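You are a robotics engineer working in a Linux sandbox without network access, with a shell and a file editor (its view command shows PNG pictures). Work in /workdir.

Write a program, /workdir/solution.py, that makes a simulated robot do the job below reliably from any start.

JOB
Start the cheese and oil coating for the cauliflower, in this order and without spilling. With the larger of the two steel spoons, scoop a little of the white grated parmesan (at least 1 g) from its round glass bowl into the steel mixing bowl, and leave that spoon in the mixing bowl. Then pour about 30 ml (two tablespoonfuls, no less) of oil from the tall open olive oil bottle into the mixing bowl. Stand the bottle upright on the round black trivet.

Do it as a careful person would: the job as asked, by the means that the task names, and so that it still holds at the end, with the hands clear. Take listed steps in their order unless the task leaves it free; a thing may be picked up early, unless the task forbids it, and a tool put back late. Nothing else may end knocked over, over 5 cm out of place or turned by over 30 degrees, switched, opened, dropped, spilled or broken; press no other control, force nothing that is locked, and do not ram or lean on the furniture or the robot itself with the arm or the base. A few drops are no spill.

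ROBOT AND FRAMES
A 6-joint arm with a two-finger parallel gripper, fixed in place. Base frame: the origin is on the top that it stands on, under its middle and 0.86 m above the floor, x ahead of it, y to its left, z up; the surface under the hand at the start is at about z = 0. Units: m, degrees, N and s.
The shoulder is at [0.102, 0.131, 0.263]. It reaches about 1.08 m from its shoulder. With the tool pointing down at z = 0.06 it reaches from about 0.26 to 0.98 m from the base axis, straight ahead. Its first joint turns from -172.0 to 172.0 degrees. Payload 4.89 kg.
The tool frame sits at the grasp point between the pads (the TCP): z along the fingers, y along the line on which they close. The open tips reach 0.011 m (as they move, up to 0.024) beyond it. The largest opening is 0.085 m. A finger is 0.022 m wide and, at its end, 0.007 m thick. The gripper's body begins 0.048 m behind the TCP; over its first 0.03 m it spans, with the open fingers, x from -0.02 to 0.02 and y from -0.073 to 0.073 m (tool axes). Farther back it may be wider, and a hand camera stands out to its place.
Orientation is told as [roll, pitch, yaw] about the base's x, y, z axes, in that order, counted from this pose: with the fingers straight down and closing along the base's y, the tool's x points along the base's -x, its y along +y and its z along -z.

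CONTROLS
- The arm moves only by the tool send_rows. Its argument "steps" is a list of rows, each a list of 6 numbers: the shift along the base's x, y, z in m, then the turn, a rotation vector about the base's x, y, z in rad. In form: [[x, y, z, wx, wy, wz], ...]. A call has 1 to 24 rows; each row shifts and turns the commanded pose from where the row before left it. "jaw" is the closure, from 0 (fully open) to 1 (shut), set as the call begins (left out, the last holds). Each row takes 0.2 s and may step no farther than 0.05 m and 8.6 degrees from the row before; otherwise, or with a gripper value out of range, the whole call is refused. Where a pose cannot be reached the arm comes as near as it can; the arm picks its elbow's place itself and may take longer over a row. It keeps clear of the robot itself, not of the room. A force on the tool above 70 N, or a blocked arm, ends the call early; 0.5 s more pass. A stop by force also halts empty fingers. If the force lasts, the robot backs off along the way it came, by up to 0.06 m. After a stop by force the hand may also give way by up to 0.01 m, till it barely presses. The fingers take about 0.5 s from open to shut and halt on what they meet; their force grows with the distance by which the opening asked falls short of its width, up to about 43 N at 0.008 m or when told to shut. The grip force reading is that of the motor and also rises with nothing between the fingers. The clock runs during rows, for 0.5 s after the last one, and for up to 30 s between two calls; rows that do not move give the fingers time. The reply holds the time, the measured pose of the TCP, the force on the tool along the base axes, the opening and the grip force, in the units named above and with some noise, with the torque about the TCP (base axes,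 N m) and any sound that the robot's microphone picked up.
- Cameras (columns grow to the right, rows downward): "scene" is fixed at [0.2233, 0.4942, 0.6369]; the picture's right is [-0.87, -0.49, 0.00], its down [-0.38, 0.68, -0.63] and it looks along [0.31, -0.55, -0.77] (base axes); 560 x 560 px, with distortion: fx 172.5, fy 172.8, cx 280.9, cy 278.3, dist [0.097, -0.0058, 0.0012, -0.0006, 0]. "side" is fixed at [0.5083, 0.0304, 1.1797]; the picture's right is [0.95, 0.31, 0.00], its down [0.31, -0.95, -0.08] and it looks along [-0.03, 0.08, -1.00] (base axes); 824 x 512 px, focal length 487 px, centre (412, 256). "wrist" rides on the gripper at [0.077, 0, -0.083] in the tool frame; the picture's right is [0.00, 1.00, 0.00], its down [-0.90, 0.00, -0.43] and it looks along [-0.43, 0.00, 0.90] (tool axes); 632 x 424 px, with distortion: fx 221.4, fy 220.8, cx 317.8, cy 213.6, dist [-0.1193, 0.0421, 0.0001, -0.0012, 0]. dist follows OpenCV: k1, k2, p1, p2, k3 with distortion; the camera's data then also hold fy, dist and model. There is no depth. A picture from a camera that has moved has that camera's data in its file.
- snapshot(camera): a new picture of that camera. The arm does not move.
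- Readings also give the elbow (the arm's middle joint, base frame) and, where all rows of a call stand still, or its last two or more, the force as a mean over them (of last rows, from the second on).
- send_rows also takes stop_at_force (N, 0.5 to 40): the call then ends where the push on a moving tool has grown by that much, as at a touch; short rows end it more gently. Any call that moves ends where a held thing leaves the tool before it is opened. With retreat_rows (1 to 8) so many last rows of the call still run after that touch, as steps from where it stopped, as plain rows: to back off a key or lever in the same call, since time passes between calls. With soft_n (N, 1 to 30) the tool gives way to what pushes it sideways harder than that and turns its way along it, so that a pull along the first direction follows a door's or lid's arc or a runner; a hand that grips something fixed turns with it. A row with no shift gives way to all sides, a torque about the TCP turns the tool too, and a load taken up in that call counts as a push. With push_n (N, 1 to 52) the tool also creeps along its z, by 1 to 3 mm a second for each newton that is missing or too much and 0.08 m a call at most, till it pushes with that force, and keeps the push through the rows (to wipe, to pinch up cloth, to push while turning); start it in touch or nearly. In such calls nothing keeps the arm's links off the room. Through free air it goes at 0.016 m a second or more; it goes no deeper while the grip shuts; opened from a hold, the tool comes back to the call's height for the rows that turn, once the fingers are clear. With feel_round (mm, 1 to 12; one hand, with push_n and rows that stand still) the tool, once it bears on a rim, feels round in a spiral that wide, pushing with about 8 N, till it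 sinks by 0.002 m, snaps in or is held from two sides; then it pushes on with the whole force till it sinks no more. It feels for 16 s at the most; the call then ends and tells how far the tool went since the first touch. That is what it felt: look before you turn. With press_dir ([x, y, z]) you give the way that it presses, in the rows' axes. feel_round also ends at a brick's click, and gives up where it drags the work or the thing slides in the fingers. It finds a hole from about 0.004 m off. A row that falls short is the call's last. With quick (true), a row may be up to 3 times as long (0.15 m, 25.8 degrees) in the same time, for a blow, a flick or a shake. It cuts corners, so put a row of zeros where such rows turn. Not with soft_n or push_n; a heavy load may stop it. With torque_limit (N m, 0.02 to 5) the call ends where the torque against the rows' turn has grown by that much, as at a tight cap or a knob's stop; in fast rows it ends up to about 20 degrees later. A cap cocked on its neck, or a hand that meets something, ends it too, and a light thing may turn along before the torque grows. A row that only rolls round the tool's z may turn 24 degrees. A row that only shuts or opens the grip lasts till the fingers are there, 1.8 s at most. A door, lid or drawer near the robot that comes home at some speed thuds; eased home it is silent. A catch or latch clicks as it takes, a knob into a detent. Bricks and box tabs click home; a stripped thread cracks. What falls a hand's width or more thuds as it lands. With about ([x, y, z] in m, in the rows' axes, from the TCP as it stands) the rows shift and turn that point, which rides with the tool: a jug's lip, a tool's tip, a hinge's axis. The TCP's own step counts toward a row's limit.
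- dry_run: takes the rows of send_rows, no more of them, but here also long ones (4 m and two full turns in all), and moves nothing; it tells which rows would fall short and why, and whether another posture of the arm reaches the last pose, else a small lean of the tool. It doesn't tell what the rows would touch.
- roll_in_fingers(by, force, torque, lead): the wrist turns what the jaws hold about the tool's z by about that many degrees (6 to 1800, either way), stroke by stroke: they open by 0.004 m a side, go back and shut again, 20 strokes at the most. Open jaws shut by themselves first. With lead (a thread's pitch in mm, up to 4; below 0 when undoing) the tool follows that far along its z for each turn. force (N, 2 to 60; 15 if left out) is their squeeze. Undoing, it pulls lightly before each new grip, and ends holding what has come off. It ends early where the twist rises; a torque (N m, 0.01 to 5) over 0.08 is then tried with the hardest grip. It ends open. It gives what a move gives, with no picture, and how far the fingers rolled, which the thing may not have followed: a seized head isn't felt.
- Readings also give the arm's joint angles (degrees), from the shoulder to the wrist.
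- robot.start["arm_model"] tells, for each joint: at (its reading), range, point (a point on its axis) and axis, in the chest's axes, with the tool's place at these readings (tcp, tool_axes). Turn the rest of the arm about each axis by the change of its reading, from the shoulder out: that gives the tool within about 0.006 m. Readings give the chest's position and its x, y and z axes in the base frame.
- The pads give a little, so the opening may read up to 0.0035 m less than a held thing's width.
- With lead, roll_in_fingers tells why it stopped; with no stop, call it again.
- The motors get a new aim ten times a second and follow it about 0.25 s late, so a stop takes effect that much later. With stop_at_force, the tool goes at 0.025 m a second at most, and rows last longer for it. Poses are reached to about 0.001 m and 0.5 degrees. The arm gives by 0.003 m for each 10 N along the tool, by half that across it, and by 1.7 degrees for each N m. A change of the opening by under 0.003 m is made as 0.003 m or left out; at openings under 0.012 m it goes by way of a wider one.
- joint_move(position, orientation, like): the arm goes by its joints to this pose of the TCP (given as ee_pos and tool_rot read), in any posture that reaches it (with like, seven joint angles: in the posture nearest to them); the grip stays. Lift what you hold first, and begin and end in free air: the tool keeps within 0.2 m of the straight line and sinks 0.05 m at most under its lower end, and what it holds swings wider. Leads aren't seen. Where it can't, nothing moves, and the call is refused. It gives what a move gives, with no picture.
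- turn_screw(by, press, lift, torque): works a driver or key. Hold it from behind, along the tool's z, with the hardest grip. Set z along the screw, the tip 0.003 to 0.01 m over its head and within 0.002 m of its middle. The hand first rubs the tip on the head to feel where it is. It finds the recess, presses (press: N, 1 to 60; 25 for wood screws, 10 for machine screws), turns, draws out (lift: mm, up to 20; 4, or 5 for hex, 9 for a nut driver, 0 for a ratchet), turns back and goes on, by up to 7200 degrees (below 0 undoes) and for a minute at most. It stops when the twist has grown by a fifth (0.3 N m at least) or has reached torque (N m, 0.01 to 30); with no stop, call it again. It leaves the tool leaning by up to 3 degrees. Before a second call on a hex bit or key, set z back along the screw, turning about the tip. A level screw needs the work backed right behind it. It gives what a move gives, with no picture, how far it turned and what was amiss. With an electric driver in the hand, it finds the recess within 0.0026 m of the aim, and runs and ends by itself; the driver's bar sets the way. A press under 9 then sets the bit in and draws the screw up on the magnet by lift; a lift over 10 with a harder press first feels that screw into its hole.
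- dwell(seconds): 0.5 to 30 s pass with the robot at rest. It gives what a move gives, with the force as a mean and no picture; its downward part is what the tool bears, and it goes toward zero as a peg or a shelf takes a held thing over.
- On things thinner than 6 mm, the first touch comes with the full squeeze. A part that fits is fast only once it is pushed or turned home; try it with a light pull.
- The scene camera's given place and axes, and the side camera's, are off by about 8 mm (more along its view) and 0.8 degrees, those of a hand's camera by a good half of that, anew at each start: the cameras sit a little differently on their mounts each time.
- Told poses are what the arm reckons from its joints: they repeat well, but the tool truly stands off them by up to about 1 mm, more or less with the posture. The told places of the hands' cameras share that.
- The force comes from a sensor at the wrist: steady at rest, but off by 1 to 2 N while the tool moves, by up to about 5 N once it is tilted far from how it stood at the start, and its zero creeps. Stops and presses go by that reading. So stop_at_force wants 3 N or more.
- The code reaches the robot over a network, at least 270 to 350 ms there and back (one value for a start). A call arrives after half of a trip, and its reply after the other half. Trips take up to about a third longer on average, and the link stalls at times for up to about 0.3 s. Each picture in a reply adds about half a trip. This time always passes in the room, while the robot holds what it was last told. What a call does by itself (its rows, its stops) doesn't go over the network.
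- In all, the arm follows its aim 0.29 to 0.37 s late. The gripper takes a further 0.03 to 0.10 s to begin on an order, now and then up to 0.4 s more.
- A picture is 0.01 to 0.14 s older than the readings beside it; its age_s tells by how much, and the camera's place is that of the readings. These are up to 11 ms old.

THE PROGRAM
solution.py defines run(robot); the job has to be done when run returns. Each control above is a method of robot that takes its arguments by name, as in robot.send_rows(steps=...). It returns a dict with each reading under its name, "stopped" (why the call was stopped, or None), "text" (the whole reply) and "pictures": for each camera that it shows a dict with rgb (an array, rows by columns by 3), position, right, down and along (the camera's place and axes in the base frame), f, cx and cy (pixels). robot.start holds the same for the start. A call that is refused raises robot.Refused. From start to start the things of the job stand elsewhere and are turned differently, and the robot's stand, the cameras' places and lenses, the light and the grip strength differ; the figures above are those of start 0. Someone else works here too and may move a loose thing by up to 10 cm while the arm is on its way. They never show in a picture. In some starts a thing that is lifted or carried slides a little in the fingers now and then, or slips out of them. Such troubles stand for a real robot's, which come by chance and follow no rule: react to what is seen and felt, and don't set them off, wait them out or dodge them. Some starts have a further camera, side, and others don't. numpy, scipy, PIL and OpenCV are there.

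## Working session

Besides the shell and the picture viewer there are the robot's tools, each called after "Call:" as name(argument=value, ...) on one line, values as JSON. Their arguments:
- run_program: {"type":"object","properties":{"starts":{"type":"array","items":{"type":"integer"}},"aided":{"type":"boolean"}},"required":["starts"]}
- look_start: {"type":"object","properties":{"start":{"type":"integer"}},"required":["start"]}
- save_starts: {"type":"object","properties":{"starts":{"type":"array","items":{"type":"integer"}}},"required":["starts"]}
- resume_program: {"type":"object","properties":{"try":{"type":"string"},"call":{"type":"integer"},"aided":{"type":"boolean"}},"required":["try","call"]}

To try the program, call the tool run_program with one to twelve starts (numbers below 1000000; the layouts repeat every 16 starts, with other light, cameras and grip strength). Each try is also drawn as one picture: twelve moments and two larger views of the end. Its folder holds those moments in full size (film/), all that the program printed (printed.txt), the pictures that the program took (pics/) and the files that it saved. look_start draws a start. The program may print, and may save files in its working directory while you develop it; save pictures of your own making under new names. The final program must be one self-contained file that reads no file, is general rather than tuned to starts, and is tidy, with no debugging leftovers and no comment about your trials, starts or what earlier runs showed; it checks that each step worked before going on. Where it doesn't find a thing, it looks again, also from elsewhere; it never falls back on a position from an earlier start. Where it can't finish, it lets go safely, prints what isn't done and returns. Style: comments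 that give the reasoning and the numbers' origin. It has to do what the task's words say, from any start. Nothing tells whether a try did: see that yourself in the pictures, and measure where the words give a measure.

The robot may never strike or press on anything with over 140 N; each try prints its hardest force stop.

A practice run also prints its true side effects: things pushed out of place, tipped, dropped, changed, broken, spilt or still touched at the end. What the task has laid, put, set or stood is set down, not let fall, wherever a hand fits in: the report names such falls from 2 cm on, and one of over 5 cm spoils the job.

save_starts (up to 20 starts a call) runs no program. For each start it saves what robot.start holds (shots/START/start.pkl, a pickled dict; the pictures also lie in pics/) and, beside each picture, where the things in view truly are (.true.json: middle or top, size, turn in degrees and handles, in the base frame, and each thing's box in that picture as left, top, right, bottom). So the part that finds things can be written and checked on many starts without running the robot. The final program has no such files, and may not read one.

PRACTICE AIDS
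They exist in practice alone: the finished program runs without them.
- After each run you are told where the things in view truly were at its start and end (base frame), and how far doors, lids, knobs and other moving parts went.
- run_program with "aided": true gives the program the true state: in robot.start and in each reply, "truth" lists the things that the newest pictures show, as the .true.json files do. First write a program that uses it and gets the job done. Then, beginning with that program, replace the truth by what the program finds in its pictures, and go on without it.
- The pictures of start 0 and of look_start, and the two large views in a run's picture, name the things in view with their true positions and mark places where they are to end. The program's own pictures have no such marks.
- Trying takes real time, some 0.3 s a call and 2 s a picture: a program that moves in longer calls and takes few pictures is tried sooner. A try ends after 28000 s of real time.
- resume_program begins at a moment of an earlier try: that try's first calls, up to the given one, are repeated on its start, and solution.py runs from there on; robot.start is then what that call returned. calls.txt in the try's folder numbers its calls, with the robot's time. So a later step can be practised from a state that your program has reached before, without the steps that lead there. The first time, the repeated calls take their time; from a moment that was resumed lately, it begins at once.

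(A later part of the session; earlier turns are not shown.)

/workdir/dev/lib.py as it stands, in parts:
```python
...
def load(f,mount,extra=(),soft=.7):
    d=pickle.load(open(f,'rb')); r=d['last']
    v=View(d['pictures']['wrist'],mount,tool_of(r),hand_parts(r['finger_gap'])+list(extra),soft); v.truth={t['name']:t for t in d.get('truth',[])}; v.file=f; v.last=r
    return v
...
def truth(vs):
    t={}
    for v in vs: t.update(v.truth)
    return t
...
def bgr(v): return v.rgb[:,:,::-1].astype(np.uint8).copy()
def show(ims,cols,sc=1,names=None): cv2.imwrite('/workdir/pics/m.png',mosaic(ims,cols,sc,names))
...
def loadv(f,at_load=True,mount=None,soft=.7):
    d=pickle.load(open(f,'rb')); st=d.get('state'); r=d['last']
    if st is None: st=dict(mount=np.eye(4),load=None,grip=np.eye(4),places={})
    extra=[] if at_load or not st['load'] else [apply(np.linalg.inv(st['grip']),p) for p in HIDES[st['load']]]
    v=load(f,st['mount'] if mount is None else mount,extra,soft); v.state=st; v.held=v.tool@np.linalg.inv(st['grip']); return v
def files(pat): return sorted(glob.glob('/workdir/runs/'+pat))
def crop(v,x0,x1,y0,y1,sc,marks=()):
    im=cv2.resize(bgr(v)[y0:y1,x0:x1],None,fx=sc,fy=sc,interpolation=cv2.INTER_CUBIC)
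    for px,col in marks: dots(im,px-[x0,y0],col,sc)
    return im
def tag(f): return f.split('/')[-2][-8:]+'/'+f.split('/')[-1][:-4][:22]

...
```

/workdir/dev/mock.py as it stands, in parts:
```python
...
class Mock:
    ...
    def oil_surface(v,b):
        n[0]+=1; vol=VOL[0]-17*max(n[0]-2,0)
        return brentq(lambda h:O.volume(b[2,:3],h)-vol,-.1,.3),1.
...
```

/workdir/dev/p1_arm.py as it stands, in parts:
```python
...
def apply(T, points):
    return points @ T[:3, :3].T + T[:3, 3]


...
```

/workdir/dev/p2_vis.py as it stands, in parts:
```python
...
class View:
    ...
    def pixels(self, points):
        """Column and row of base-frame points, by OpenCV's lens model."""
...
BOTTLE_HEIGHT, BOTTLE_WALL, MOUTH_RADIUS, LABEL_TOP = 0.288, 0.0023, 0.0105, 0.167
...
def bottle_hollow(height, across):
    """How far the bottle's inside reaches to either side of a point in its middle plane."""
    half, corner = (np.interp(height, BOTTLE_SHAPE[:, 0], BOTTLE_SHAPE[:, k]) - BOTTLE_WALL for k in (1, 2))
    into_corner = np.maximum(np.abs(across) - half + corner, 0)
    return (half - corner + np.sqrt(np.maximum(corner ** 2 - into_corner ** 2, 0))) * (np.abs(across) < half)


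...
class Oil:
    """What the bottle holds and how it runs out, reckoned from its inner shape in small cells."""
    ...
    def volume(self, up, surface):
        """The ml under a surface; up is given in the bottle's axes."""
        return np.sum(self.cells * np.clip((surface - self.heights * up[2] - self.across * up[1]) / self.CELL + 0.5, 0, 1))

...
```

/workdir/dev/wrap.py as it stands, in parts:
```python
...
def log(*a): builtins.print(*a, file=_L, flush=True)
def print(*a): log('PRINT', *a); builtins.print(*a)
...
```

```bash
cd /workdir/runs; for s in 220 221 222 223 224 225; do echo == $s; grep -E "VOLUME|PORTION|PRINT|oil_surface|track_bottle" 017_start$s/log.txt | awk '/track_bottle/{t=$2} /oil_surface/{o=$3 $4} /VOLUME/{printf "%s@%s(z%s t%s o%s) ", $2,$4,$NF,t,substr(o,1,4); t=""} /PORTION|PRINT/{print; }'; done
```

```text
== 220
377.1@73.82(z118.5] t o0.47) 365.8@80.70(z118.8] t o0.83) 337.2@80.92(z118.8] t1.00 o0.63) 337.2@80.92(z118.7] t0.99 o0.64) 337.1@80.92(z118.8] t0.98 o0.60) 337.7@80.92(z118.8] t1.00 o0.61)     PORTION measured 28.1 expected 19.7 poured 28.1 clinging 34.8
331.7@80.62(z118.7] t1.00 o0.74) 331.7@80.62(z118.6] t1.00 o0.75) 332.1@80.62(z118.7] t1.00 o0.73) 332.1@80.62(z118.7] t1.00 o0.75)     PORTION measured 5.5 expected 6.8 poured 33.6 clinging 39.9
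PRINT measured 33.6
== 221
PRINT Trying again: the bottle has slid in the fingers
448.6@73.89(z120.4] t o0.80) 450.4@73.87(z120.5] t o0.81) 450.2@73.87(z120.4] t o0.81) 447.9@73.92(z120.2] t o0.80) 431.3@78.60(z120.4] t o0.59) 432.3@78.59(z120.4] t o0.59) 432.5@78.59(z120.4] t o0.61) 432.3@78.59(z120.4] t o0.61) 411.6@78.94(z120.1] t1.00 o0.88) 411.6@78.94(z120.1] t1.00 o0.88) 412.0@78.94(z120.1] t1.00 o0.88) 411.6@78.94(z120.1] t1.00 o0.88)     PORTION measured 20.7 expected 19.7 poured 20.7 clinging 43.7
398.2@78.71(z120.1] t1.00 o0.88) 398.0@78.71(z] t1.00 o0.89) 398.2@78.71(z120.1] t1.00 o0.89) 398.0@78.71(z120.1] t1.00 o0.89)     PORTION measured 13.6 expected 13.2 poured 34.4 clinging 42.8
PRINT measured 34.4
== 222
422.6@73.62(z124.8] t o0.75) 424.5@79.43(z125.2] t o0.80) 391.3@79.53(z125.3] t0.98 o0.76) 391.0@79.53(z125.3] t0.98 o0.75) 391.0@79.53(z125.3] t0.98 o0.75) 392.2@79.53(z125.2] t0.97 o0.76)     PORTION measured 32.3 expected 19.7 poured 32.3 clinging 30.2
PRINT measured 32.3
== 223
415.2@73.67(z] t o0.75) 414.7@73.65(z119.1] t o0.75) 414.7@73.65(z] t o0.74) 416.5@73.64(z119.1] t o0.75) 396.0@79.52(z119.4] t o0.78) 394.2@79.51(z119.5] t o0.78) 393.2@79.50(z119.5] t o0.78) 393.3@79.50(z119.5] t o0.78) 368.1@79.59(z119.3] t0.99 o0.79) 367.6@79.58(z119.3] t1.00 o0.80) 367.6@79.55(z119.4] t0.99 o0.80) 367.5@79.57(z119.2] t0.99 o0.80)     PORTION measured 25.8 expected 19.7 poured 25.8 clinging 37.4
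360.7@79.66(z119.1] t0.98 o0.80) 361.2@79.53(z119.2] t0.98 o0.82) 360.9@79.64(z119.1] t0.98 o0.81) 360.8@79.64(z119.2] t0.98 o0.82)     PORTION measured 6.7 expected 8.5 poured 32.5 clinging 43.2
PRINT measured 32.5
== 224
461.3@74.12(z] t o0.86) 441.3@78.42(z122.1] t o0.81) 418.1@78.39(z122.1] t0.98 o0.84) 417.5@78.39(z] t0.98 o0.84) 417.5@78.39(z] t0.99 o0.84) 417.7@78.39(z] t0.98 o0.85)     PORTION measured 23.6 expected 19.7 poured 23.6 clinging 40.1
406.2@78.44(z] t0.99 o0.79) 406.2@78.44(z122.1] t0.99 o0.79) 406.0@78.44(z] t0.99 o0.78) 406.2@78.44(z122.1] t0.99 o0.79)     PORTION measured 11.5 expected 10.2 poured 35.1 clinging 36.7
PRINT measured 35.1
== 225
481.0@73.68(z121.1] t o0.84) 481.5@73.68(z120.9] t o0.84) 481.5@73.68(z120.9] t o0.84) 485.2@73.59(z] t o0.84) 466.0@77.64(z] t o0.66) 466.0@77.64(z120.9] t o0.70) 466.1@77.64(z120.9] t o0.68) 466.3@77.64(z] t o0.68) 453.4@77.74(z121.1] t0.99 o0.74) 452.9@77.74(z120.9] t0.99 o0.74) 453.4@77.74(z121.1] t0.99 o0.73) 453.0@77.74(z] t0.99 o0.73)     PORTION measured 13.3 expected 19.7 poured 13.3 clinging 54.4
438.2@77.78(z121.1] t1.00 o0.74) 438.0@77.78(z121.1] t0.99 o0.75) 437.5@77.78(z121.1] t0.99 o0.75) 437.3@77.78(z121.1] t0.99 o0.70)     PORTION measured 15.8 expected 19.7 poured 29.0 clinging 60.0
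412.2@77.56(z120.8] t0.99 o0.71) 412.0@77.56(z120.7] t0.99 o0.71) 411.8@77.56(z120.7] t0.99 o0.72) 411.8@77.56(z120.7] t0.98 o0.71)     PORTION measured 25.4 expected 19.7 poured 54.4 clinging 52.8
404.5@77.92(z120.8] t0.97 o0.86) 402.8@77.92(z120.7] t0.97 o0.89) 402.8@77.92(z120.6] t0.98 o0.88) 403.0@77.92(z120.6] t0.98 o0.88)     PORTION measured 8.8 expected 16.0 poured 63.3 clinging 66.3
395.0@77.64(z120.7] t0.99 o0.89) 397.1@77.64(z120.7] t0.99 o0.91) 396.6@77.64(z120.7] t0.99 o0.89) 397.1@77.64(z120.7] t0.99 o0.90)     PORTION measured 6.0 expected 6.8 poured 69.2 clinging 69.6
PRINT measured 69.2
```

```bash
cd /workdir/dev; cat > t32.py <<'E'
from lib import *
ims=[];names=[]
def pick(s,idx):
    F=files('017_start%d/v*gauge_oil*.pkl'%s); return [F[i] for i in idx]
for f in pick(222,[0,1,5])+pick(225,[3,7,11,15,19,23]):
    v=loadv(f); b=v.held
    up=b[2,:3]; s,sc=oil_surface(v,b)
    heights=np.arange(LABEL_TOP + 0.004, 0.2, 0.004); across=(s-up[2]*heights)/up[1]; near=-bottle_hollow(heights,across)
    wall=np.stack(np.broadcast_arrays(near, across - near * up[0] / up[1], heights), -1)
    px=v.pixels(apply(b,wall)[None])[0]; c=px.mean(0).astype(int)
    print(tag(f),c,'%.2f'%sc,Oil().volume(up,s))
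    ims.append(crop(v,200,440,60,240,2.6,[(px,(0,0,255))])); names.append(tag(f)[:14])
show(ims,3,1,names)
E
python3 t32.py
```

```text
start222/v057_check_bottle-gaug [272 179] 0.60 403.2840933563301
start222/v060_check_bottle-gaug [312 194] 0.80 424.07347819308666
start222/v069_gauge_oil-gauge_o [299 198] 0.77 392.41141824951455
start225/v063_check_bottle-gaug [316 175] 0.84 480.8020904541644
start225/v072_check_bottle-gaug [301 176] 0.68 465.95187205081163
start225/v081_gauge_oil-gauge_o [308 177] 0.74 453.23698534724707
start225/v090_gauge_oil-gauge_o [315 177] 0.71 437.46592717263275
start225/v099_gauge_oil-gauge_o [329 177] 0.72 412.0450896621576
start225/v108_gauge_oil-gauge_o [332 177] 0.88 403.03507139382697
```

View /workdir/pics/m.png

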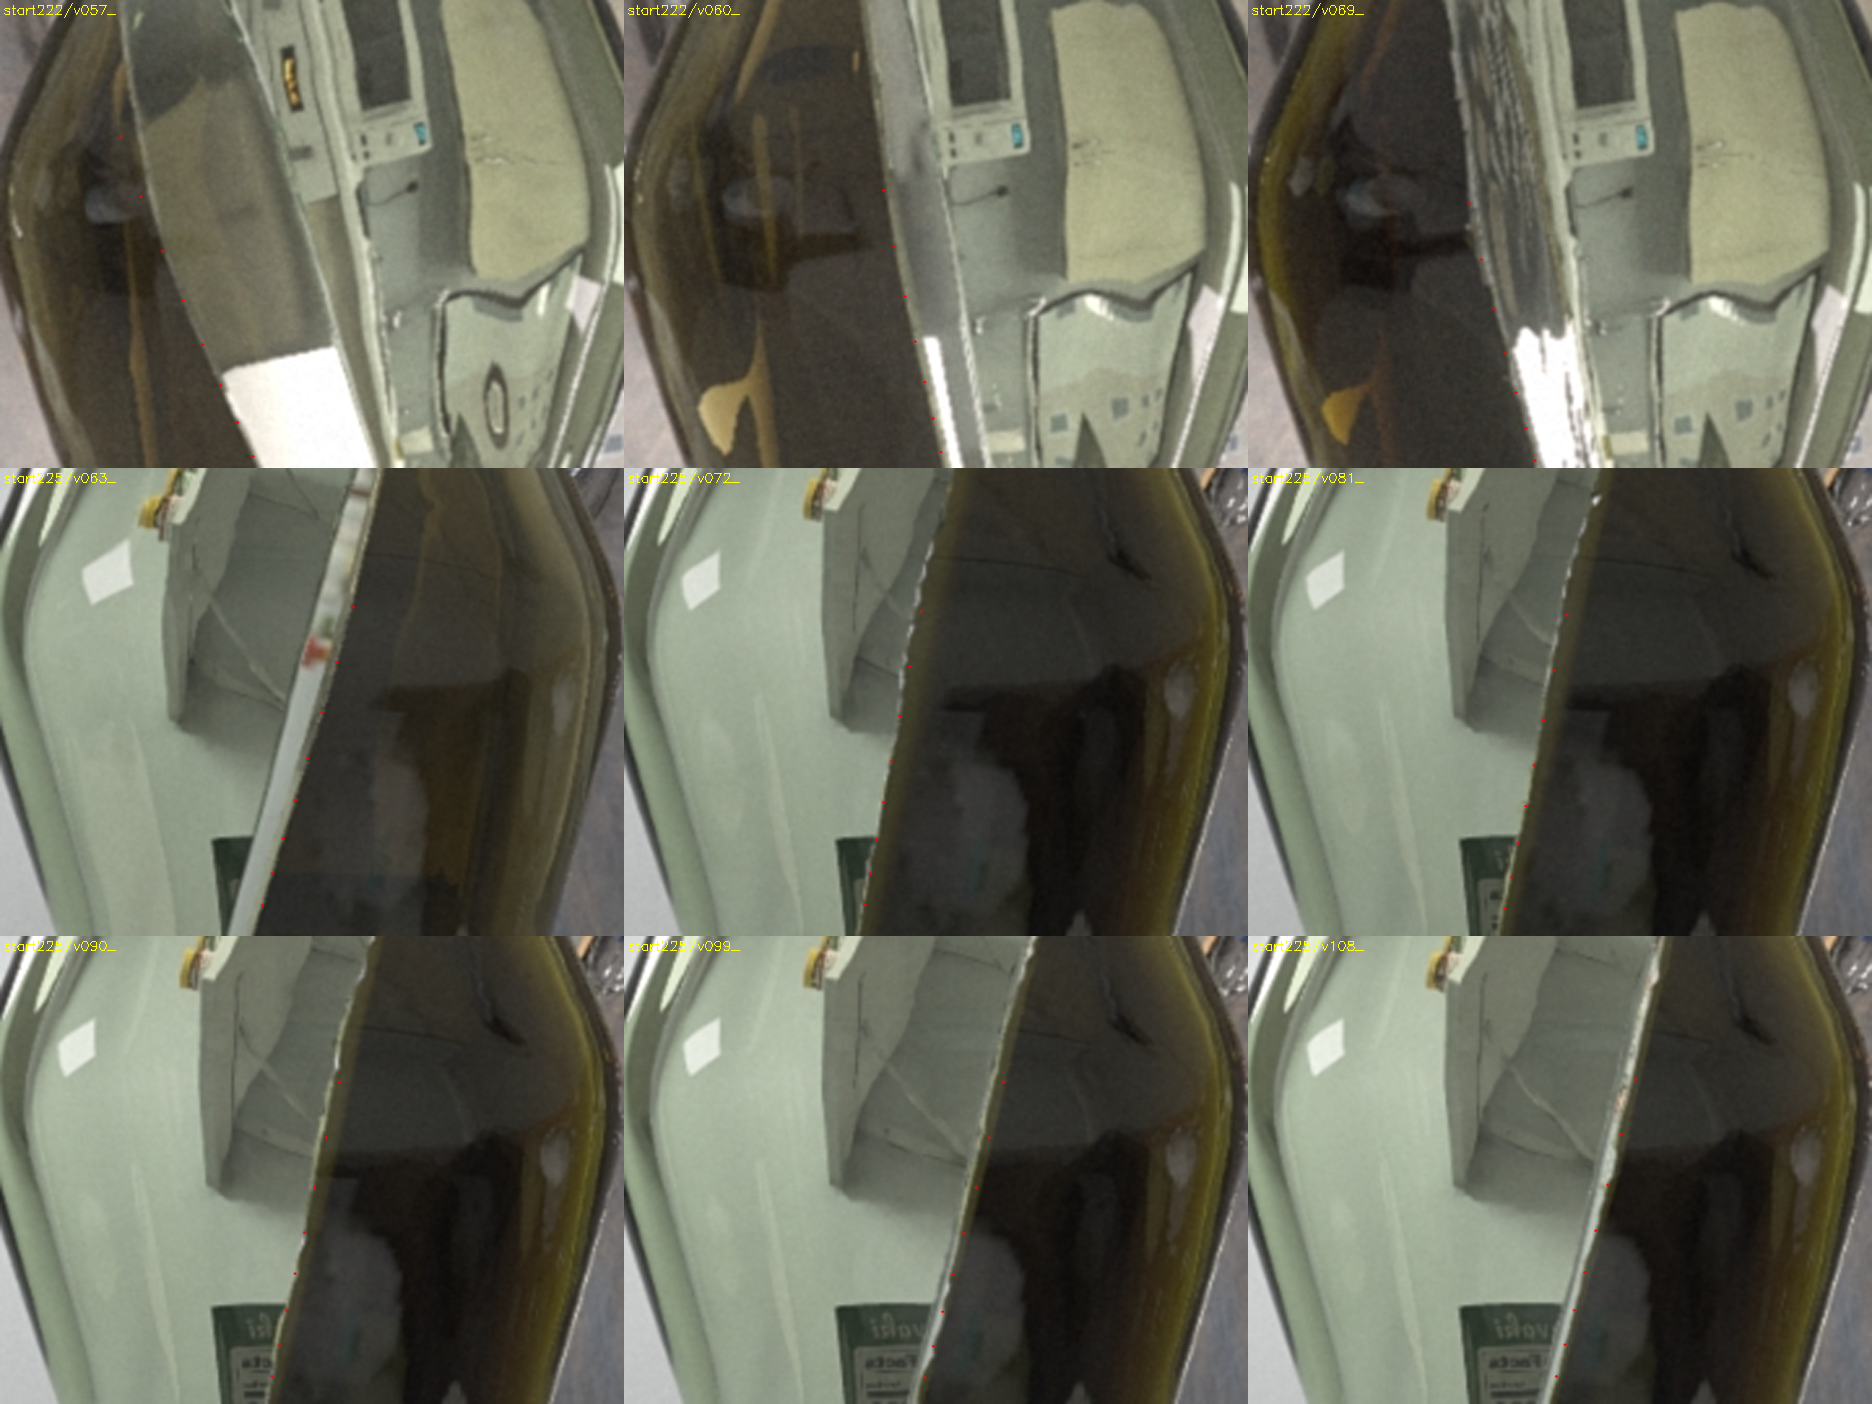

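```bash
cd /workdir/runs; cat > ../dev/lg.sh <<'E'
#!/bin/bash
# lg.sh RUNDIR [from] [to]: compact log
sed -n "${2:-1},${3:-9999}p" $1/log.txt | sed -E 's/ q=\[[^]]*\]//; s/ real=[0-9]+//; s/ cpu [0-9.]+//; s/send_//; s/pitch,roll/pr/; s/  +/ /g' | grep -vE "^#[0-9]+ (travel|survey) .*gap=[0-9.]+ *$|snap \['survey" | cut -c1-${4:-150}
E
chmod +x ../dev/lg.sh; ../dev/lg.sh 017_start228 | head -120
```

```text
#1 snap ['__init__', '_init2']
 calibrate 986
 find mixing bowl 0.53 [ 0.365 -0.12 0. ] err=[-3 1 0] yaw 0/151.0 pr 0,0/0
 find parmesan 0.42 [0.193 0.338 0. ] err=[ 0 -2 0] yaw 0/0.0 pr 0,0/0
 find trivet 0.53 [0.659 0.191 0. ] err=[-1 1 0] yaw 0/0.0 pr 0,0/0
 find bottle 0.97 [0.845 0.052 0. ] err=[-2 1 0] yaw 57/-124.0 pr 0,0/0
 find_cauliflower 0.80 [0.0532 0.3181 0. ]
#22 grip 2 t=38.0 p=[0.1711, -0.4697, 0.4296] F=[-0.1, 0.32, 0.18] gap=0.0323 
#25 snap ['search_spoon', 'add_cheese']
 lying_spoons 0.70 [0.951 0.125 0. ] err=[366 194 0] yaw -96/131.0 pr 0,0/0
 lying_spoons 0.60 [ 0.585 -0.069 0. ] err=[0 0 0] yaw 130/131.0 pr 0,0/0
#29 snap ['search_spoon', 'add_cheese']
#32 snap ['search_spoon', 'add_cheese']
 spoon_in_space 0.07 [0.955 0.127 0. ] err=[370 196 0] yaw -96/131.0 pr 0,0/0
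#36 snap ['search_spoon', 'add_cheese']
#39 snap ['search_spoon', 'add_cheese']
 spoon_in_space 0.39 [ 0.585 -0.068 0. ] err=[0 1 0] yaw 131/131.0 pr 0,0/0
 choose 0 room 0.155
#43 snap ['pick_spoon', 'add_cheese']
 fit_spoon 0.34 [ 0.585 -0.067 0. ] err=[0 2 0] yaw 131/131.0 pr 0,0/0
#44 pick_spoon 6 t=84.7 p=[0.5939, -0.0767, 0.0443] F=[-0.5, 0.6, -0.2] gap=0.0323 
#45 pick_spoon 6 t=86.9 p=[0.594, -0.0769, 0.0271] F=[0.1, 0.3, -0.6] gap=0.0323 
#46 grip 2 t=88.5 p=[0.5939, -0.0769, 0.0271] F=[0.04, 0.29, -0.71] gap=0.0 
PRINT Trying again: the fingers shut to 0 mm, which is not the spoon
#47 still_holds 5 t=90.4 p=[0.5939, -0.0769, 0.0271] F=[0.0, 0.28, -0.69] gap=0.0 
#48 grip 2 t=92.3 p=[0.5939, -0.0768, 0.0271] F=[0.04, 0.28, -0.69] gap=0.032 
#49 add_cheese 11 t=95.5 p=[0.5938, -0.077, 0.1615] F=[0.0, 0.7, -0.1] gap=0.032 
#50 grip 2 t=96.8 p=[0.5938, -0.077, 0.1612] F=[0.15, 0.7, -0.05] gap=0.032 
#53 snap ['search_spoon', 'add_cheese']
 lying_spoons 0.81 [ 0.572 -0.115 0. ] err=[0 1 0] yaw 137/136.0 pr 0,0/0
 lying_spoons 0.34 [0.863 0.074 0. ] err=[291 190 0] yaw 33/136.0 pr 0,0/0
#56 snap ['search_spoon', 'add_cheese']
#59 snap ['search_spoon', 'add_cheese']
 spoon_in_space 0.38 [ 0.571 -0.115 0. ] err=[-1 1 0] yaw 137/136.0 pr 0,0/0
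 choose 0 room 0.134
#63 snap ['pick_spoon', 'add_cheese']
 fit_spoon 0.40 [ 0.571 -0.114 0. ] err=[-1 2 0] yaw 137/136.0 pr 0,0/0
#64 pick_spoon 6 t=114.9 p=[0.5808, -0.1237, 0.0446] F=[0.6, 0.2, 0.5] gap=0.032 
#65 pick_spoon 6 t=117.2 p=[0.5812, -0.1238, 0.0272] F=[0.2, 0.7, -0.6] gap=0.032 
#66 grip 2 t=118.8 p=[0.5812, -0.1238, 0.0272] F=[0.3, 0.63, -0.61] gap=0.0089 
#67 pick_spoon 9 t=121.6 p=[0.5814, -0.1238, 0.1277] F=[1.4, 0.6, -0.6] gap=0.0089 
#68 snap ['pick_spoon', 'add_cheese']
 held_spoon 0.57 [ 0.573 -0.114 0.101] err=[1 3 1] yaw 137/137.0 pr 1,0/1
 heap_on 0.0
 choose 110 room 0.021
#72 snap ['locate', 'bring_over']
 find parmesan 0.34 [0.194 0.337 0. ] err=[ 1 -3 0] yaw 0/0.0 pr 0,0/0
 held_spoon 0.45 [0.29 0.227 0.127] err=[1 0 2] yaw 65/65.0 pr 10,0/7
 heap_on 0.0
PRINT Trying again: the spoon has turned in the fingers
#73 still_holds 5 t=131.2 p=[0.2841, 0.216, 0.1548] F=[-0.02, 0.37, -0.43] gap=0.0089 
#76 lay_spoon 6 t=137.7 p=[0.5033, -0.0503, 0.1367] F=[0.3, 0.3, -0.2] gap=0.0089 
#77 lay_spoon 7 t=145.4 p=[0.5812, -0.1235, 0.0301] F=[0.0, 1.2, 0.6] gap=0.0089 
#78 grip 2 t=146.9 p=[0.5811, -0.1235, 0.0301] F=[-0.03, 0.9, -0.19] gap=0.0323 
#79 grip 2 t=148.4 p=[0.5811, -0.1235, 0.0301] F=[-0.05, 0.86, -0.25] gap=0.0323 
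#80 add_cheese 11 t=151.6 p=[0.5811, -0.1236, 0.1608] F=[0.0, -0.4, -0.6] gap=0.0323 
#81 grip 2 t=153.0 p=[0.581, -0.1235, 0.1605] F=[-0.08, -0.25, -0.68] gap=0.0323 
#84 snap ['search_spoon', 'add_cheese']
 lying_spoons 0.85 [ 0.571 -0.114 0. ] err=[-1 2 0] yaw 137/137.0 pr 0,0/0
 lying_spoons 0.50 [0.838 0.125 0. ] err=[266 241 0] yaw 5/137.0 pr 0,0/0
#87 snap ['search_spoon', 'add_cheese']
#90 snap ['search_spoon', 'add_cheese']
 spoon_in_space 0.38 [ 0.571 -0.114 0. ] err=[-1 2 0] yaw 137/137.0 pr 0,0/0
 choose 0 room 0.135
#94 snap ['pick_spoon', 'add_cheese']
 fit_spoon 0.39 [ 0.572 -0.114 0. ] err=[0 2 0] yaw 137/137.0 pr 0,0/0
#95 pick_spoon 6 t=171.6 p=[0.5818, -0.1224, 0.0435] F=[0.2, 0.4, -0.5] gap=0.032 
#96 pick_spoon 6 t=173.8 p=[0.5821, -0.1223, 0.0271] F=[0.2, 0.7, -0.4] gap=0.032 
#97 grip 2 t=175.4 p=[0.5821, -0.1223, 0.0273] F=[0.23, 0.72, -0.29] gap=0.0089 
#98 pick_spoon 9 t=178.2 p=[0.5817, -0.1222, 0.1268] F=[0.2, 0.4, -0.9] gap=0.0089 
#99 snap ['pick_spoon', 'add_cheese']
 held_spoon 0.57 [ 0.572 -0.113 0.1 ] err=[-1 1 1] yaw 138/138.0 pr 2,0/1
 heap_on 0.0
 choose 110 room 0.023
#102 travel 18 t=182.5 p=[0.5205, 0.0318, 0.1555] F=[-0.9, 0.1, -0.5] gap=0.0 stopped in row 7: the held thing left the tool; the commanded pose is no
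PRINT Trying again: the held thing slipped out of the fingers
#103 still_holds 5 t=184.5 p=[0.5205, 0.0318, 0.1555] F=[-0.3, 0.02, -0.51] gap=0.0 
#104 grip 2 t=186.1 p=[0.5205, 0.0318, 0.1555] F=[-0.31, 0.04, -0.52] gap=0.032 
#105 add_cheese 4 t=187.9 p=[0.5203, 0.032, 0.175] F=[-0.7, 1.6, -0.3] gap=0.032 
#106 grip 2 t=189.3 p=[0.5203, 0.032, 0.175] F=[-0.7, 1.57, -0.32] gap=0.032 
#109 snap ['search_spoon', 'add_cheese']
 lying_spoons 0.93 [ 0.579 -0.112 0. ] err=[-3 2 0] yaw 102/102.0 pr 0,0/0
 lying_spoons 0.58 [0.578 0.254 0. ] err=[ -4 368 0] yaw 82/102.0 pr 0,0/0
#112 snap ['search_spoon', 'add_cheese']
#115 snap ['search_spoon', 'add_cheese']
 spoon_in_space 0.43 [ 0.583 -0.113 0. ] err=[1 1 0] yaw 103/102.0 pr 0,0/0
 choose 0 room 0.130
#119 snap ['pick_spoon', 'add_cheese']
 fit_spoon 0.47 [ 0.581 -0.113 0. ] err=[-1 1 0] yaw 101/102.0 pr 0,0/0
#120 pick_spoon 6 t=207.8 p=[0.5834, -0.1262, 0.0433] F=[-0.1, 0.1, 0.2] gap=0.032 
#121 pick_spoon 6 t=210.0 p=[0.5836, -0.1263, 0.0263] F=[0.7, 0.3, -0.6] gap=0.032 
#122 grip 2 t=211.6 p=[0.5835, -0.1263, 0.0264] F=[0.57, 0.27, -0.52] gap=0.0089 
#123 pick_spoon 9 t=214.4 p=[0.583, -0.1264, 0.1263] F=[-0.1, 0.5, -1.1] gap=0.0089 
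#124 snap ['pick_spoon', 'add_cheese']
 held_spoon 0.54 [ 0.58 -0.113 0.1 ] err=[0 1 0] yaw 101/101.0 pr 2,0/0
 heap_on 0.0
 choose 110 room 0.024
#128 snap ['locate', 'bring_over']
 find parmesan 0.33 [0.193 0.34 0. ] err=[0 0 0] yaw 0/0.0 pr 0,0/0
 held_spoon 0.46 [0.291 0.227 0.126] err=[1 0 0] yaw 66/66.0 pr 4,-0/3
 heap_on 0.0
 find_cauliflower 0.80 [0.073 0.307 0. ] err=[ 28 -19 1] yaw 0/0.0 pr 0,0/0
 choose 120 room 0.010
 >>> INJECTED DROP scoop 3
PRINT Trying again: injected
#134 still_holds 5 t=231.5 p=[0.2377, 0.2612, 0.1114] F=[0.3, 0.75, -0.73] gap=0.0 
#135 grip 2 t=233.0 p=[0.2377, 0.2613, 0.1114] F=[0.3, 0.74, -0.71] gap=0.032 
#136 add_cheese 5 t=235.0 p=[0.2378, 0.2613, 0.1599] F=[0.0, 0.9, -1.2] gap=0.032 
#137 grip 2 t=236.4 p=[0.2378, 0.2613, 0.1597] F=[0.06, 0.83, -1.3] gap=0.032 
#140 snap ['search_spoon', 'add_cheese']
 lying_spoons 0.49 [0.231 0.274 0. ] err=[ 6 -14 -33] yaw 120/119.0 pr 0,0/15
 lying_spoons 0.44 [-0.036 0.071 0. ] err=[-261 -217 -33] yaw 171/119.0 pr 0,0/15
 leaning_spoon 0.51 [0.226 0.286 0.029] err=[-1 1 -5] yaw 119/119.0 pr 18,1/15
#143 snap ['search_spoon', 'add_cheese']
#146 snap ['search_spoon', 'add_cheese']
 leaning_spoon 0.39 [0.226 0.284 0.038] err=[-1 -1 4] yaw 117/119.0 pr 26,1/15
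 choose 0 room 0.007
#150 pick_spoon 6 t=255.4 p=[0.2262, 0.2826, 0.0844] F=[0.1, -1.0, 0.1] gap=0.032 
#151 pick_spoon 6 t=257.6 p=[0.2261, 0.2827, 0.0671] F=[0.2, -0.7, 0.3] gap=0.032 
#152 grip 2 t=259.4 p=[0.2261, 0.2827, 0.0673] F=[0.04, -0.61, 0.69] gap=0.0083 
```

```bash
cd /workdir/runs; ../dev/lg.sh 017_start227 | sed -n '/INJECTED/,$p' | grep -vE "snap|grip 2|still_h|add_cheese" | head -60
```

```text
 >>> INJECTED DROP scoop+travel 1
PRINT Trying again: injected
 lying_spoons 0.51 [0.81 0.251 0. ] err=[ 0 -1 0] yaw -96/-97.0 pr 0,0/14
 lying_spoons 0.42 [0.925 0.328 0. ] err=[115 76 0] yaw 130/-97.0 pr 0,0/14
 spoon_in_space 0.39 [0.808 0.253 0.006] err=[0 0 5] yaw -97/-97.0 pr 6,-11/14
 choose 0 room 0.180
 fit_spoon 0.46 [0.807 0.254 0.006] err=[-1 1 6] yaw -96/-97.0 pr 6,-11/14
#65 pick_spoon 6 t=109.9 p=[0.8106, 0.2649, 0.0498] F=[0.5, -0.3, 0.4] gap=0.0319 
#66 pick_spoon 6 t=112.1 p=[0.811, 0.265, 0.0337] F=[0.5, 0.0, 0.3] gap=0.0319 
#68 pick_spoon 9 t=116.4 p=[0.8103, 0.2644, 0.1336] F=[0.5, -0.4, -0.9] gap=0.0076 
 held_spoon 0.46 [0.805 0.254 0.107] err=[-3 1 7] yaw -97/-98.0 pr 6,-11/1
 heap_on 0.0
 choose 130 room 0.033
 find parmesan 0.35 [0.494 0.391 0. ] err=[1 1 0] yaw 0/0.0 pr 0,0/0
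 held_spoon 0.52 [0.493 0.262 0.131] err=[0 4 7] yaw -168/-170.0 pr 2,0/14
 heap_on 0.0
 find_cauliflower 0.48 [0.414 0.361 0. ] err=[ 69 -15 1] yaw 0/0.0 pr 0,0/0
 choose 130 room 0.034
#76 travel 15 t=127.3 p=[0.5474, 0.3181, 0.2003] F=[0.2, -0.5, 0.2] gap=0.0 stopped in row 11: the held thing left the tool; the commanded pose is now
PRINT Trying again: the held thing slipped out of the fingers
 lying_spoons 0.58 [0.503 0.256 0. ] err=[2 8 0] yaw 171/170.0 pr 0,0/14
 lying_spoons 0.45 [0.866 0.329 0. ] err=[365 81 0] yaw -97/170.0 pr 0,0/14
 leaning_spoon 0.23 [0.42 0.333 0.043] err=[-79 88 42] yaw 42/170.0 pr 24,-0/14
 spoon_in_space 0.26 [0.503 0.248 0. ] err=[2 0 0] yaw 172/170.0 pr 0,0/14
 spoon_in_space 0.09 [0.856 0.321 0.011] err=[354 75 11] yaw -97/170.0 pr -7,4/14
 lying_spoons 0.62 [0.499 0.254 0. ] err=[-2 6 0] yaw 168/170.0 pr 0,0/14
 lying_spoons 0.51 [0.497 0.552 0. ] err=[ -4 304 0] yaw 177/170.0 pr 0,0/14
 leaning_spoon 0.17 [0.412 0.411 0.041] err=[-87 163 40] yaw 2/170.0 pr 15,-0/14
 spoon_in_space 0.27 [ 0.499 0.25 -0.017] err=[ -1 1 -18] yaw 171/170.0 pr -11,-8/14
 spoon_in_space 0.15 [ 0.492 0.557 -0.01 ] err=[ -9 309 -10] yaw 173/170.0 pr -1,4/14
 lying_spoons 0.43 [0.86 0.311 0. ] err=[359 63 0] yaw 67/170.0 pr 0,0/14
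 lying_spoons 0.40 [0.526 0.558 0. ] err=[ 25 310 0] yaw 169/170.0 pr 0,0/14
 spoon_in_space 0.12 [0.855 0.311 0.013] err=[352 66 12] yaw 66/170.0 pr 16,-16/14
 spoon_in_space 0.12 [0.53 0.553 0.006] err=[ 25 305 5] yaw 168/170.0 pr 23,-7/14
 lying_spoons 0.51 [0.503 0.258 0. ] err=[ 2 10 0] yaw 171/170.0 pr 0,0/14
 lying_spoons 0.46 [0.612 0.214 0. ] err=[111 -34 0] yaw 178/170.0 pr 0,0/14
 spoon_in_space 0.27 [ 0.502 0.25 -0.004] err=[ 0 0 -5] yaw 170/170.0 pr 1,-14/14
 spoon_in_space 0.13 [0.61 0.219 0. ] err=[109 -29 0] yaw 178/170.0 pr 0,0/14
 lying_spoons 0.39 [0.249 0.697 0. ] err=[-252 449 0] yaw 20/170.0 pr 0,0/14
 lying_spoons 0.35 [0.084 0.37 0. ] err=[-417 122 0] yaw 96/170.0 pr 0,0/14
 leaning_spoon 0.25 [0.412 0.39 0.04 ] err=[-85 143 39] yaw 16/170.0 pr 26,-1/14
 leaning_spoon 0.17 [0.578 0.422 0.042] err=[ 75 173 42] yaw -146/170.0 pr 13,-0/14
 lying_spoons 0.54 [0.493 0.25 0. ] err=[-8 2 0] yaw 171/170.0 pr 0,0/14
 lying_spoons 0.51 [0.48 0.563 0. ] err=[-21 315 0] yaw -173/170.0 pr 0,0/14
 spoon_in_space 0.28 [0.502 0.248 0. ] err=[1 0 0] yaw 172/170.0 pr 0,0/14
 choose 0 room 0.034
 fit_spoon 0.33 [0.504 0.25 0. ] err=[3 2 0] yaw 171/170.0 pr 0,0/14
#166 pick_spoon 6 t=290.0 p=[0.5172, 0.2479, 0.0431] F=[0.8, -0.3, 0.1] gap=0.0319 
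#167 pick_spoon 6 t=291.7 p=[0.5176, 0.2481, 0.0414] F=[1.0, -0.2, 1.3] gap=0.0319 stopped in row 4: the force on the tool changed by as much as was a
PRINT Trying again: the fingers shut to 0 mm, which is not the spoon
 lying_spoons 0.69 [0.492 0.252 0. ] err=[-9 4 0] yaw 169/170.0 pr 0,0/14
 lying_spoons 0.51 [0.834 0.214 0. ] err=[333 -34 0] yaw 94/170.0 pr 0,0/14
 leaning_spoon 0.45 [0.582 0.448 0.052] err=[ 79 197 51] yaw -127/170.0 pr 23,2/14
 leaning_spoon 0.17 [0.416 0.441 0.049] err=[-82 191 48] yaw -24/170.0 pr 24,-1/14
 spoon_in_space 0.25 [ 0.496 0.253 -0.017] err=[ -6 3 -17] yaw 169/170.0 pr 1,-13/14
 spoon_in_space 0.14 [0.827 0.209 0. ] err=[326 -39 0] yaw 92/170.0 pr 0,0/14
 lying_spoons 0.56 [0.498 0.253 0. ] err=[-3 5 0] yaw 171/170.0 pr 0,0/14
 lying_spoons 0.54 [0.588 0.149 0. ] err=[ 87 -99 0] yaw 137/170.0 pr 0,0/14
 leaning_spoon 0.17 [0.437 0.335 0.042] err=[-62 90 41] yaw 50/170.0 pr 24,0/14
 spoon_in_space 0.28 [ 0.502 0.249 -0.002] err=[ 0 0 -2] yaw 171/170.0 pr -0,-8/14
```

View /workdir/runs/017_start227/film.png

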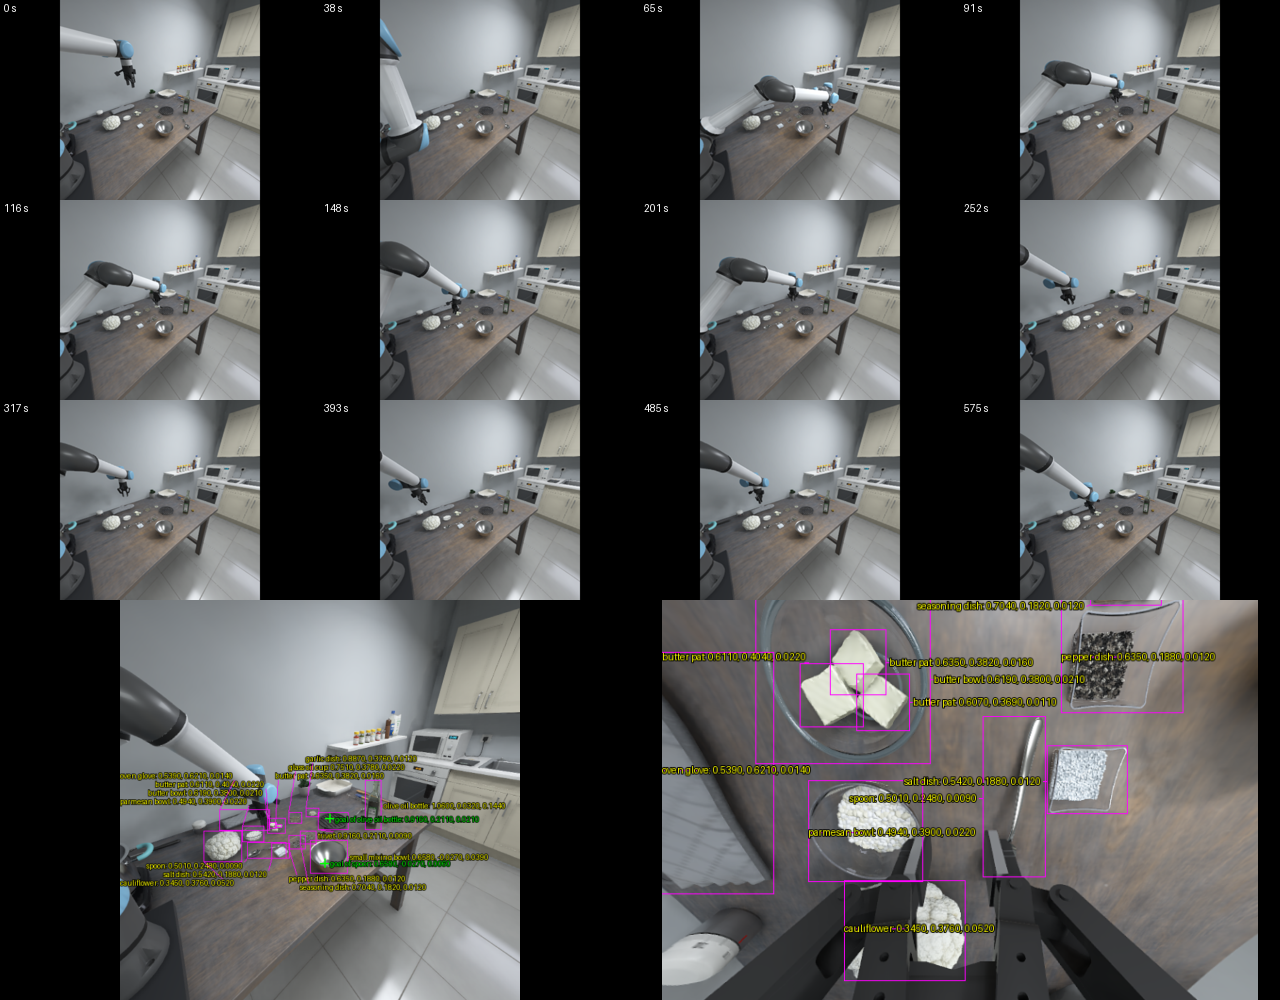

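```bash
cd /workdir/dev; cat > mv.py <<'E'
import pickle,glob,sys,numpy as np
last={}
for f in sorted(glob.glob('/workdir/runs/'+sys.argv[1]+'/v*.pkl')):
    d=pickle.load(open(f,'rb'))
    for t in d.get('truth',[]):
        n=t['name']
        if n=='butter pat': continue
        if n in last and np.linalg.norm(np.subtract(last[n][0],t['centre']))>.003 and n not in sys.argv[2:]: print(f.split('/')[-1][:22],n,last[n],t['centre'])
        last[n]=(t['centre'],f.split('/')[-1][:4])
E
python3 mv.py 017_start227; sed -n '/^#4[0-9]/,/^#5[2-9]/p' ../runs/017_start227/log.txt | cut -c1-170 | head -16
```

```text
v042_pick_spoon-add_ch spoon ([0.908, -0.067, 0.009], 'v037') [0.907, -0.066, 0.106]
v054_search_spoon-add_ spoon ([0.907, -0.066, 0.106], 'v042') [0.81, 0.252, 0.009]
v054_search_spoon-add_ seasoning dish ([0.768, 0.182, 0.012], 'v042') [0.704, 0.182, 0.012]
v054_search_spoon-add_ pepper dish ([0.648, 0.188, 0.012], 'v042') [0.635, 0.188, 0.012]
v069_pick_spoon-add_ch spoon ([0.81, 0.252, 0.009], 'v064') [0.809, 0.252, 0.108]
v073_locate-bring_over spoon ([0.809, 0.252, 0.108], 'v069') [0.492, 0.258, 0.133]
v083_search_spoon-add_ spoon ([0.492, 0.258, 0.133], 'v073') [0.501, 0.248, 0.009]
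#40 grip send_2 t=71.5 real=151 p=[0.9147, -0.0536, 0.0265] q=[-11, 67, 0, 45, 111, 93, -68] F=[0.66, 0.03, 0.37] gap=0.0087  
#41 pick_spoon send_9 t=74.3 real=157 p=[0.9146, -0.0532, 0.1261] q=[-11, 61, 0, 42, 102, 93, -68] F=[0.7, 0.5, -0.8] gap=0.0087  
#42 snap ['pick_spoon', 'add_cheese']
    held_spoon 0.53 [ 0.907 -0.064  0.099] err=[0 1 2] yaw -124/-123.0 pitch,roll 6,0/5 cpu 0.4
    heap_on 0.001
    choose 270 room 0.029
#45 travel send_14 t=80.2 real=171 p=[0.8109, 0.2637, 0.1398] q=[11, 50, 0, 62, 112, 96, -83] F=[0.7, -0.1, -0.5] gap=0.0087  
   >>> INJECTED DROP scoop+travel 1
#46 travel send_3 t=82.0 real=179 p=[0.8111, 0.2635, 0.1405] q=[11, 50, 0, 62, 112, 96, -83] F=[0.6, -0.05, -0.17] gap=0.0256  
#47 travel send_3 t=83.8 real=183 p=[0.811, 0.2635, 0.1405] q=[11, 50, 0, 62, 112, 96, -83] F=[0.6, -0.07, -0.15] gap=0.0  
PRINT Trying again: injected
#48 still_holds send_5 t=85.8 real=187 p=[0.811, 0.2635, 0.1405] q=[11, 50, 0, 62, 112, 96, -83] F=[0.62, -0.08, -0.12] gap=0.0  
#49 grip send_2 t=87.4 real=193 p=[0.811, 0.2635, 0.1404] q=[11, 50, 0, 62, 112, 96, -83] F=[0.59, -0.12, -0.13] gap=0.0319  
#50 add_cheese send_4 t=89.2 real=197 p=[0.8111, 0.2636, 0.1605] q=[11, 49, 0, 61, 110, 96, -83] F=[0.3, 0.3, -0.3] gap=0.0319  
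#51 grip send_2 t=90.5 real=200 p=[0.8111, 0.2636, 0.1603] q=[11, 49, 0, 61, 110, 96, -83] F=[0.54, 0.32, -0.22] gap=0.0319  
#53 travel send_7 t=93.4 real=209 p=[0.8385, 0.2955, 0.2201] q=[14, 64, 0, 22, 75, 100, -44] F=[0.4, 0.4, -0.6] gap=0.0319  
```

```bash
cd /workdir/dev; grep -nE "pick_spoon (send|')|\['pick|PRINT" ../runs/017_start227/log.txt | sed -n '12,40p' | cut -c1-200; cat > t33.py <<'E'
from lib import *
F=files('017_start227/v*pick_spoon*.pkl')[-2:]+files('017_start231/v*search_spoon*.pkl')[3:7]
ims=[]
for f in F:
    v=loadv(f); ims.append(bgr(v)); print(tag(f), v.truth.get('spoon'))
show(ims,3,1,[tag(f) for f in F])
E
python3 t33.py | cut -c1-220
```

```text
84:PRINT Trying again: the held thing slipped out of the fingers
171:#165 snap ['pick_spoon', 'add_cheese']
173:#166 pick_spoon send_6 t=290.0 real=781 p=[0.5172, 0.2479, 0.0431] q=[12, 30, 0, 118, 145, 88, 21] F=[0.8, -0.3, 0.1] gap=0.0319  
174:#167 pick_spoon send_6 t=291.7 real=785 p=[0.5176, 0.2481, 0.0414] q=[13, 31, 0, 118, 145, 88, 21] F=[1.0, -0.2, 1.3] gap=0.0319 stopped in row 4: the force on the tool changed by as much as was a
176:PRINT Trying again: the fingers shut to 0 mm, which is not the spoon
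213:#206 snap ['pick_spoon', 'add_cheese']
215:#207 pick_spoon send_6 t=358.1 real=964 p=[0.5155, 0.246, 0.0422] q=[12, 30, 0, 118, 145, 88, 21] F=[0.3, 0.6, 3.0] gap=0.0319  
216:#208 pick_spoon send_6 t=359.8 real=970 p=[0.5155, 0.2465, 0.0418] q=[12, 30, 0, 118, 145, 88, 22] F=[0.8, 0.4, 2.3] gap=0.0319 stopped in row 4: the force on the tool changed by as much as was as
218:PRINT Trying again: the fingers shut to 0 mm, which is not the spoon
334:PRINT Stopped: the large spoon was not found. Not done: cheese into the bowl, spoon left in the bowl, oil into the bowl, bottle on the trivet.
start227/v165_pick_spoon-add_ch {'name': 'spoon', 'centre': [0.501, 0.248, 0.009], 'size': [0.189, 0.039, 0.018], 'yaw': 170.0, 'tilt': 14, 'foot_top_z': [-0.005, 0.023], 'handles': [[0.527, 0.243, 0.009]]}
start227/v206_pick_spoon-add_ch {'name': 'spoon', 'centre': [0.501, 0.248, 0.009], 'size': [0.189, 0.039, 0.018], 'yaw': 170.0, 'tilt': 14, 'foot_top_z': [-0.005, 0.023], 'handles': [[0.527, 0.243, 0.009]]}
start231/v056_search_spoon-add_ {'name': 'spoon', 'centre': [0.703, 0.004, 0.042], 'size': [0.189, 0.039, 0.018], 'yaw': -140.0, 'tilt': 15, 'foot_top_z': [0.009, 0.074], 'handles': [[0.723, 0.021, 0.048]]}
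start231/v059_search_spoon-add_ {'name': 'spoon', 'centre': [0.703, 0.004, 0.042], 'size': [0.189, 0.039, 0.018], 'yaw': -140.0, 'tilt': 15, 'foot_top_z': [0.009, 0.074], 'handles': [[0.723, 0.021, 0.048]]}
start231/v062_search_spoon-add_ {'name': 'spoon', 'centre': [0.703, 0.004, 0.042], 'size': [0.189, 0.039, 0.018], 'yaw': -140.0, 'tilt': 15, 'foot_top_z': [0.009, 0.074], 'handles': [[0.723, 0.021, 0.048]]}
start231/v066_search_spoon-add_ {'name': 'spoon', 'centre': [0.703, 0.004, 0.042], 'size': [0.189, 0.039, 0.018], 'yaw': -140.0, 'tilt': 15, 'foot_top_z': [0.009, 0.075], 'handles': [[0.723, 0.021, 0.048]]}
```

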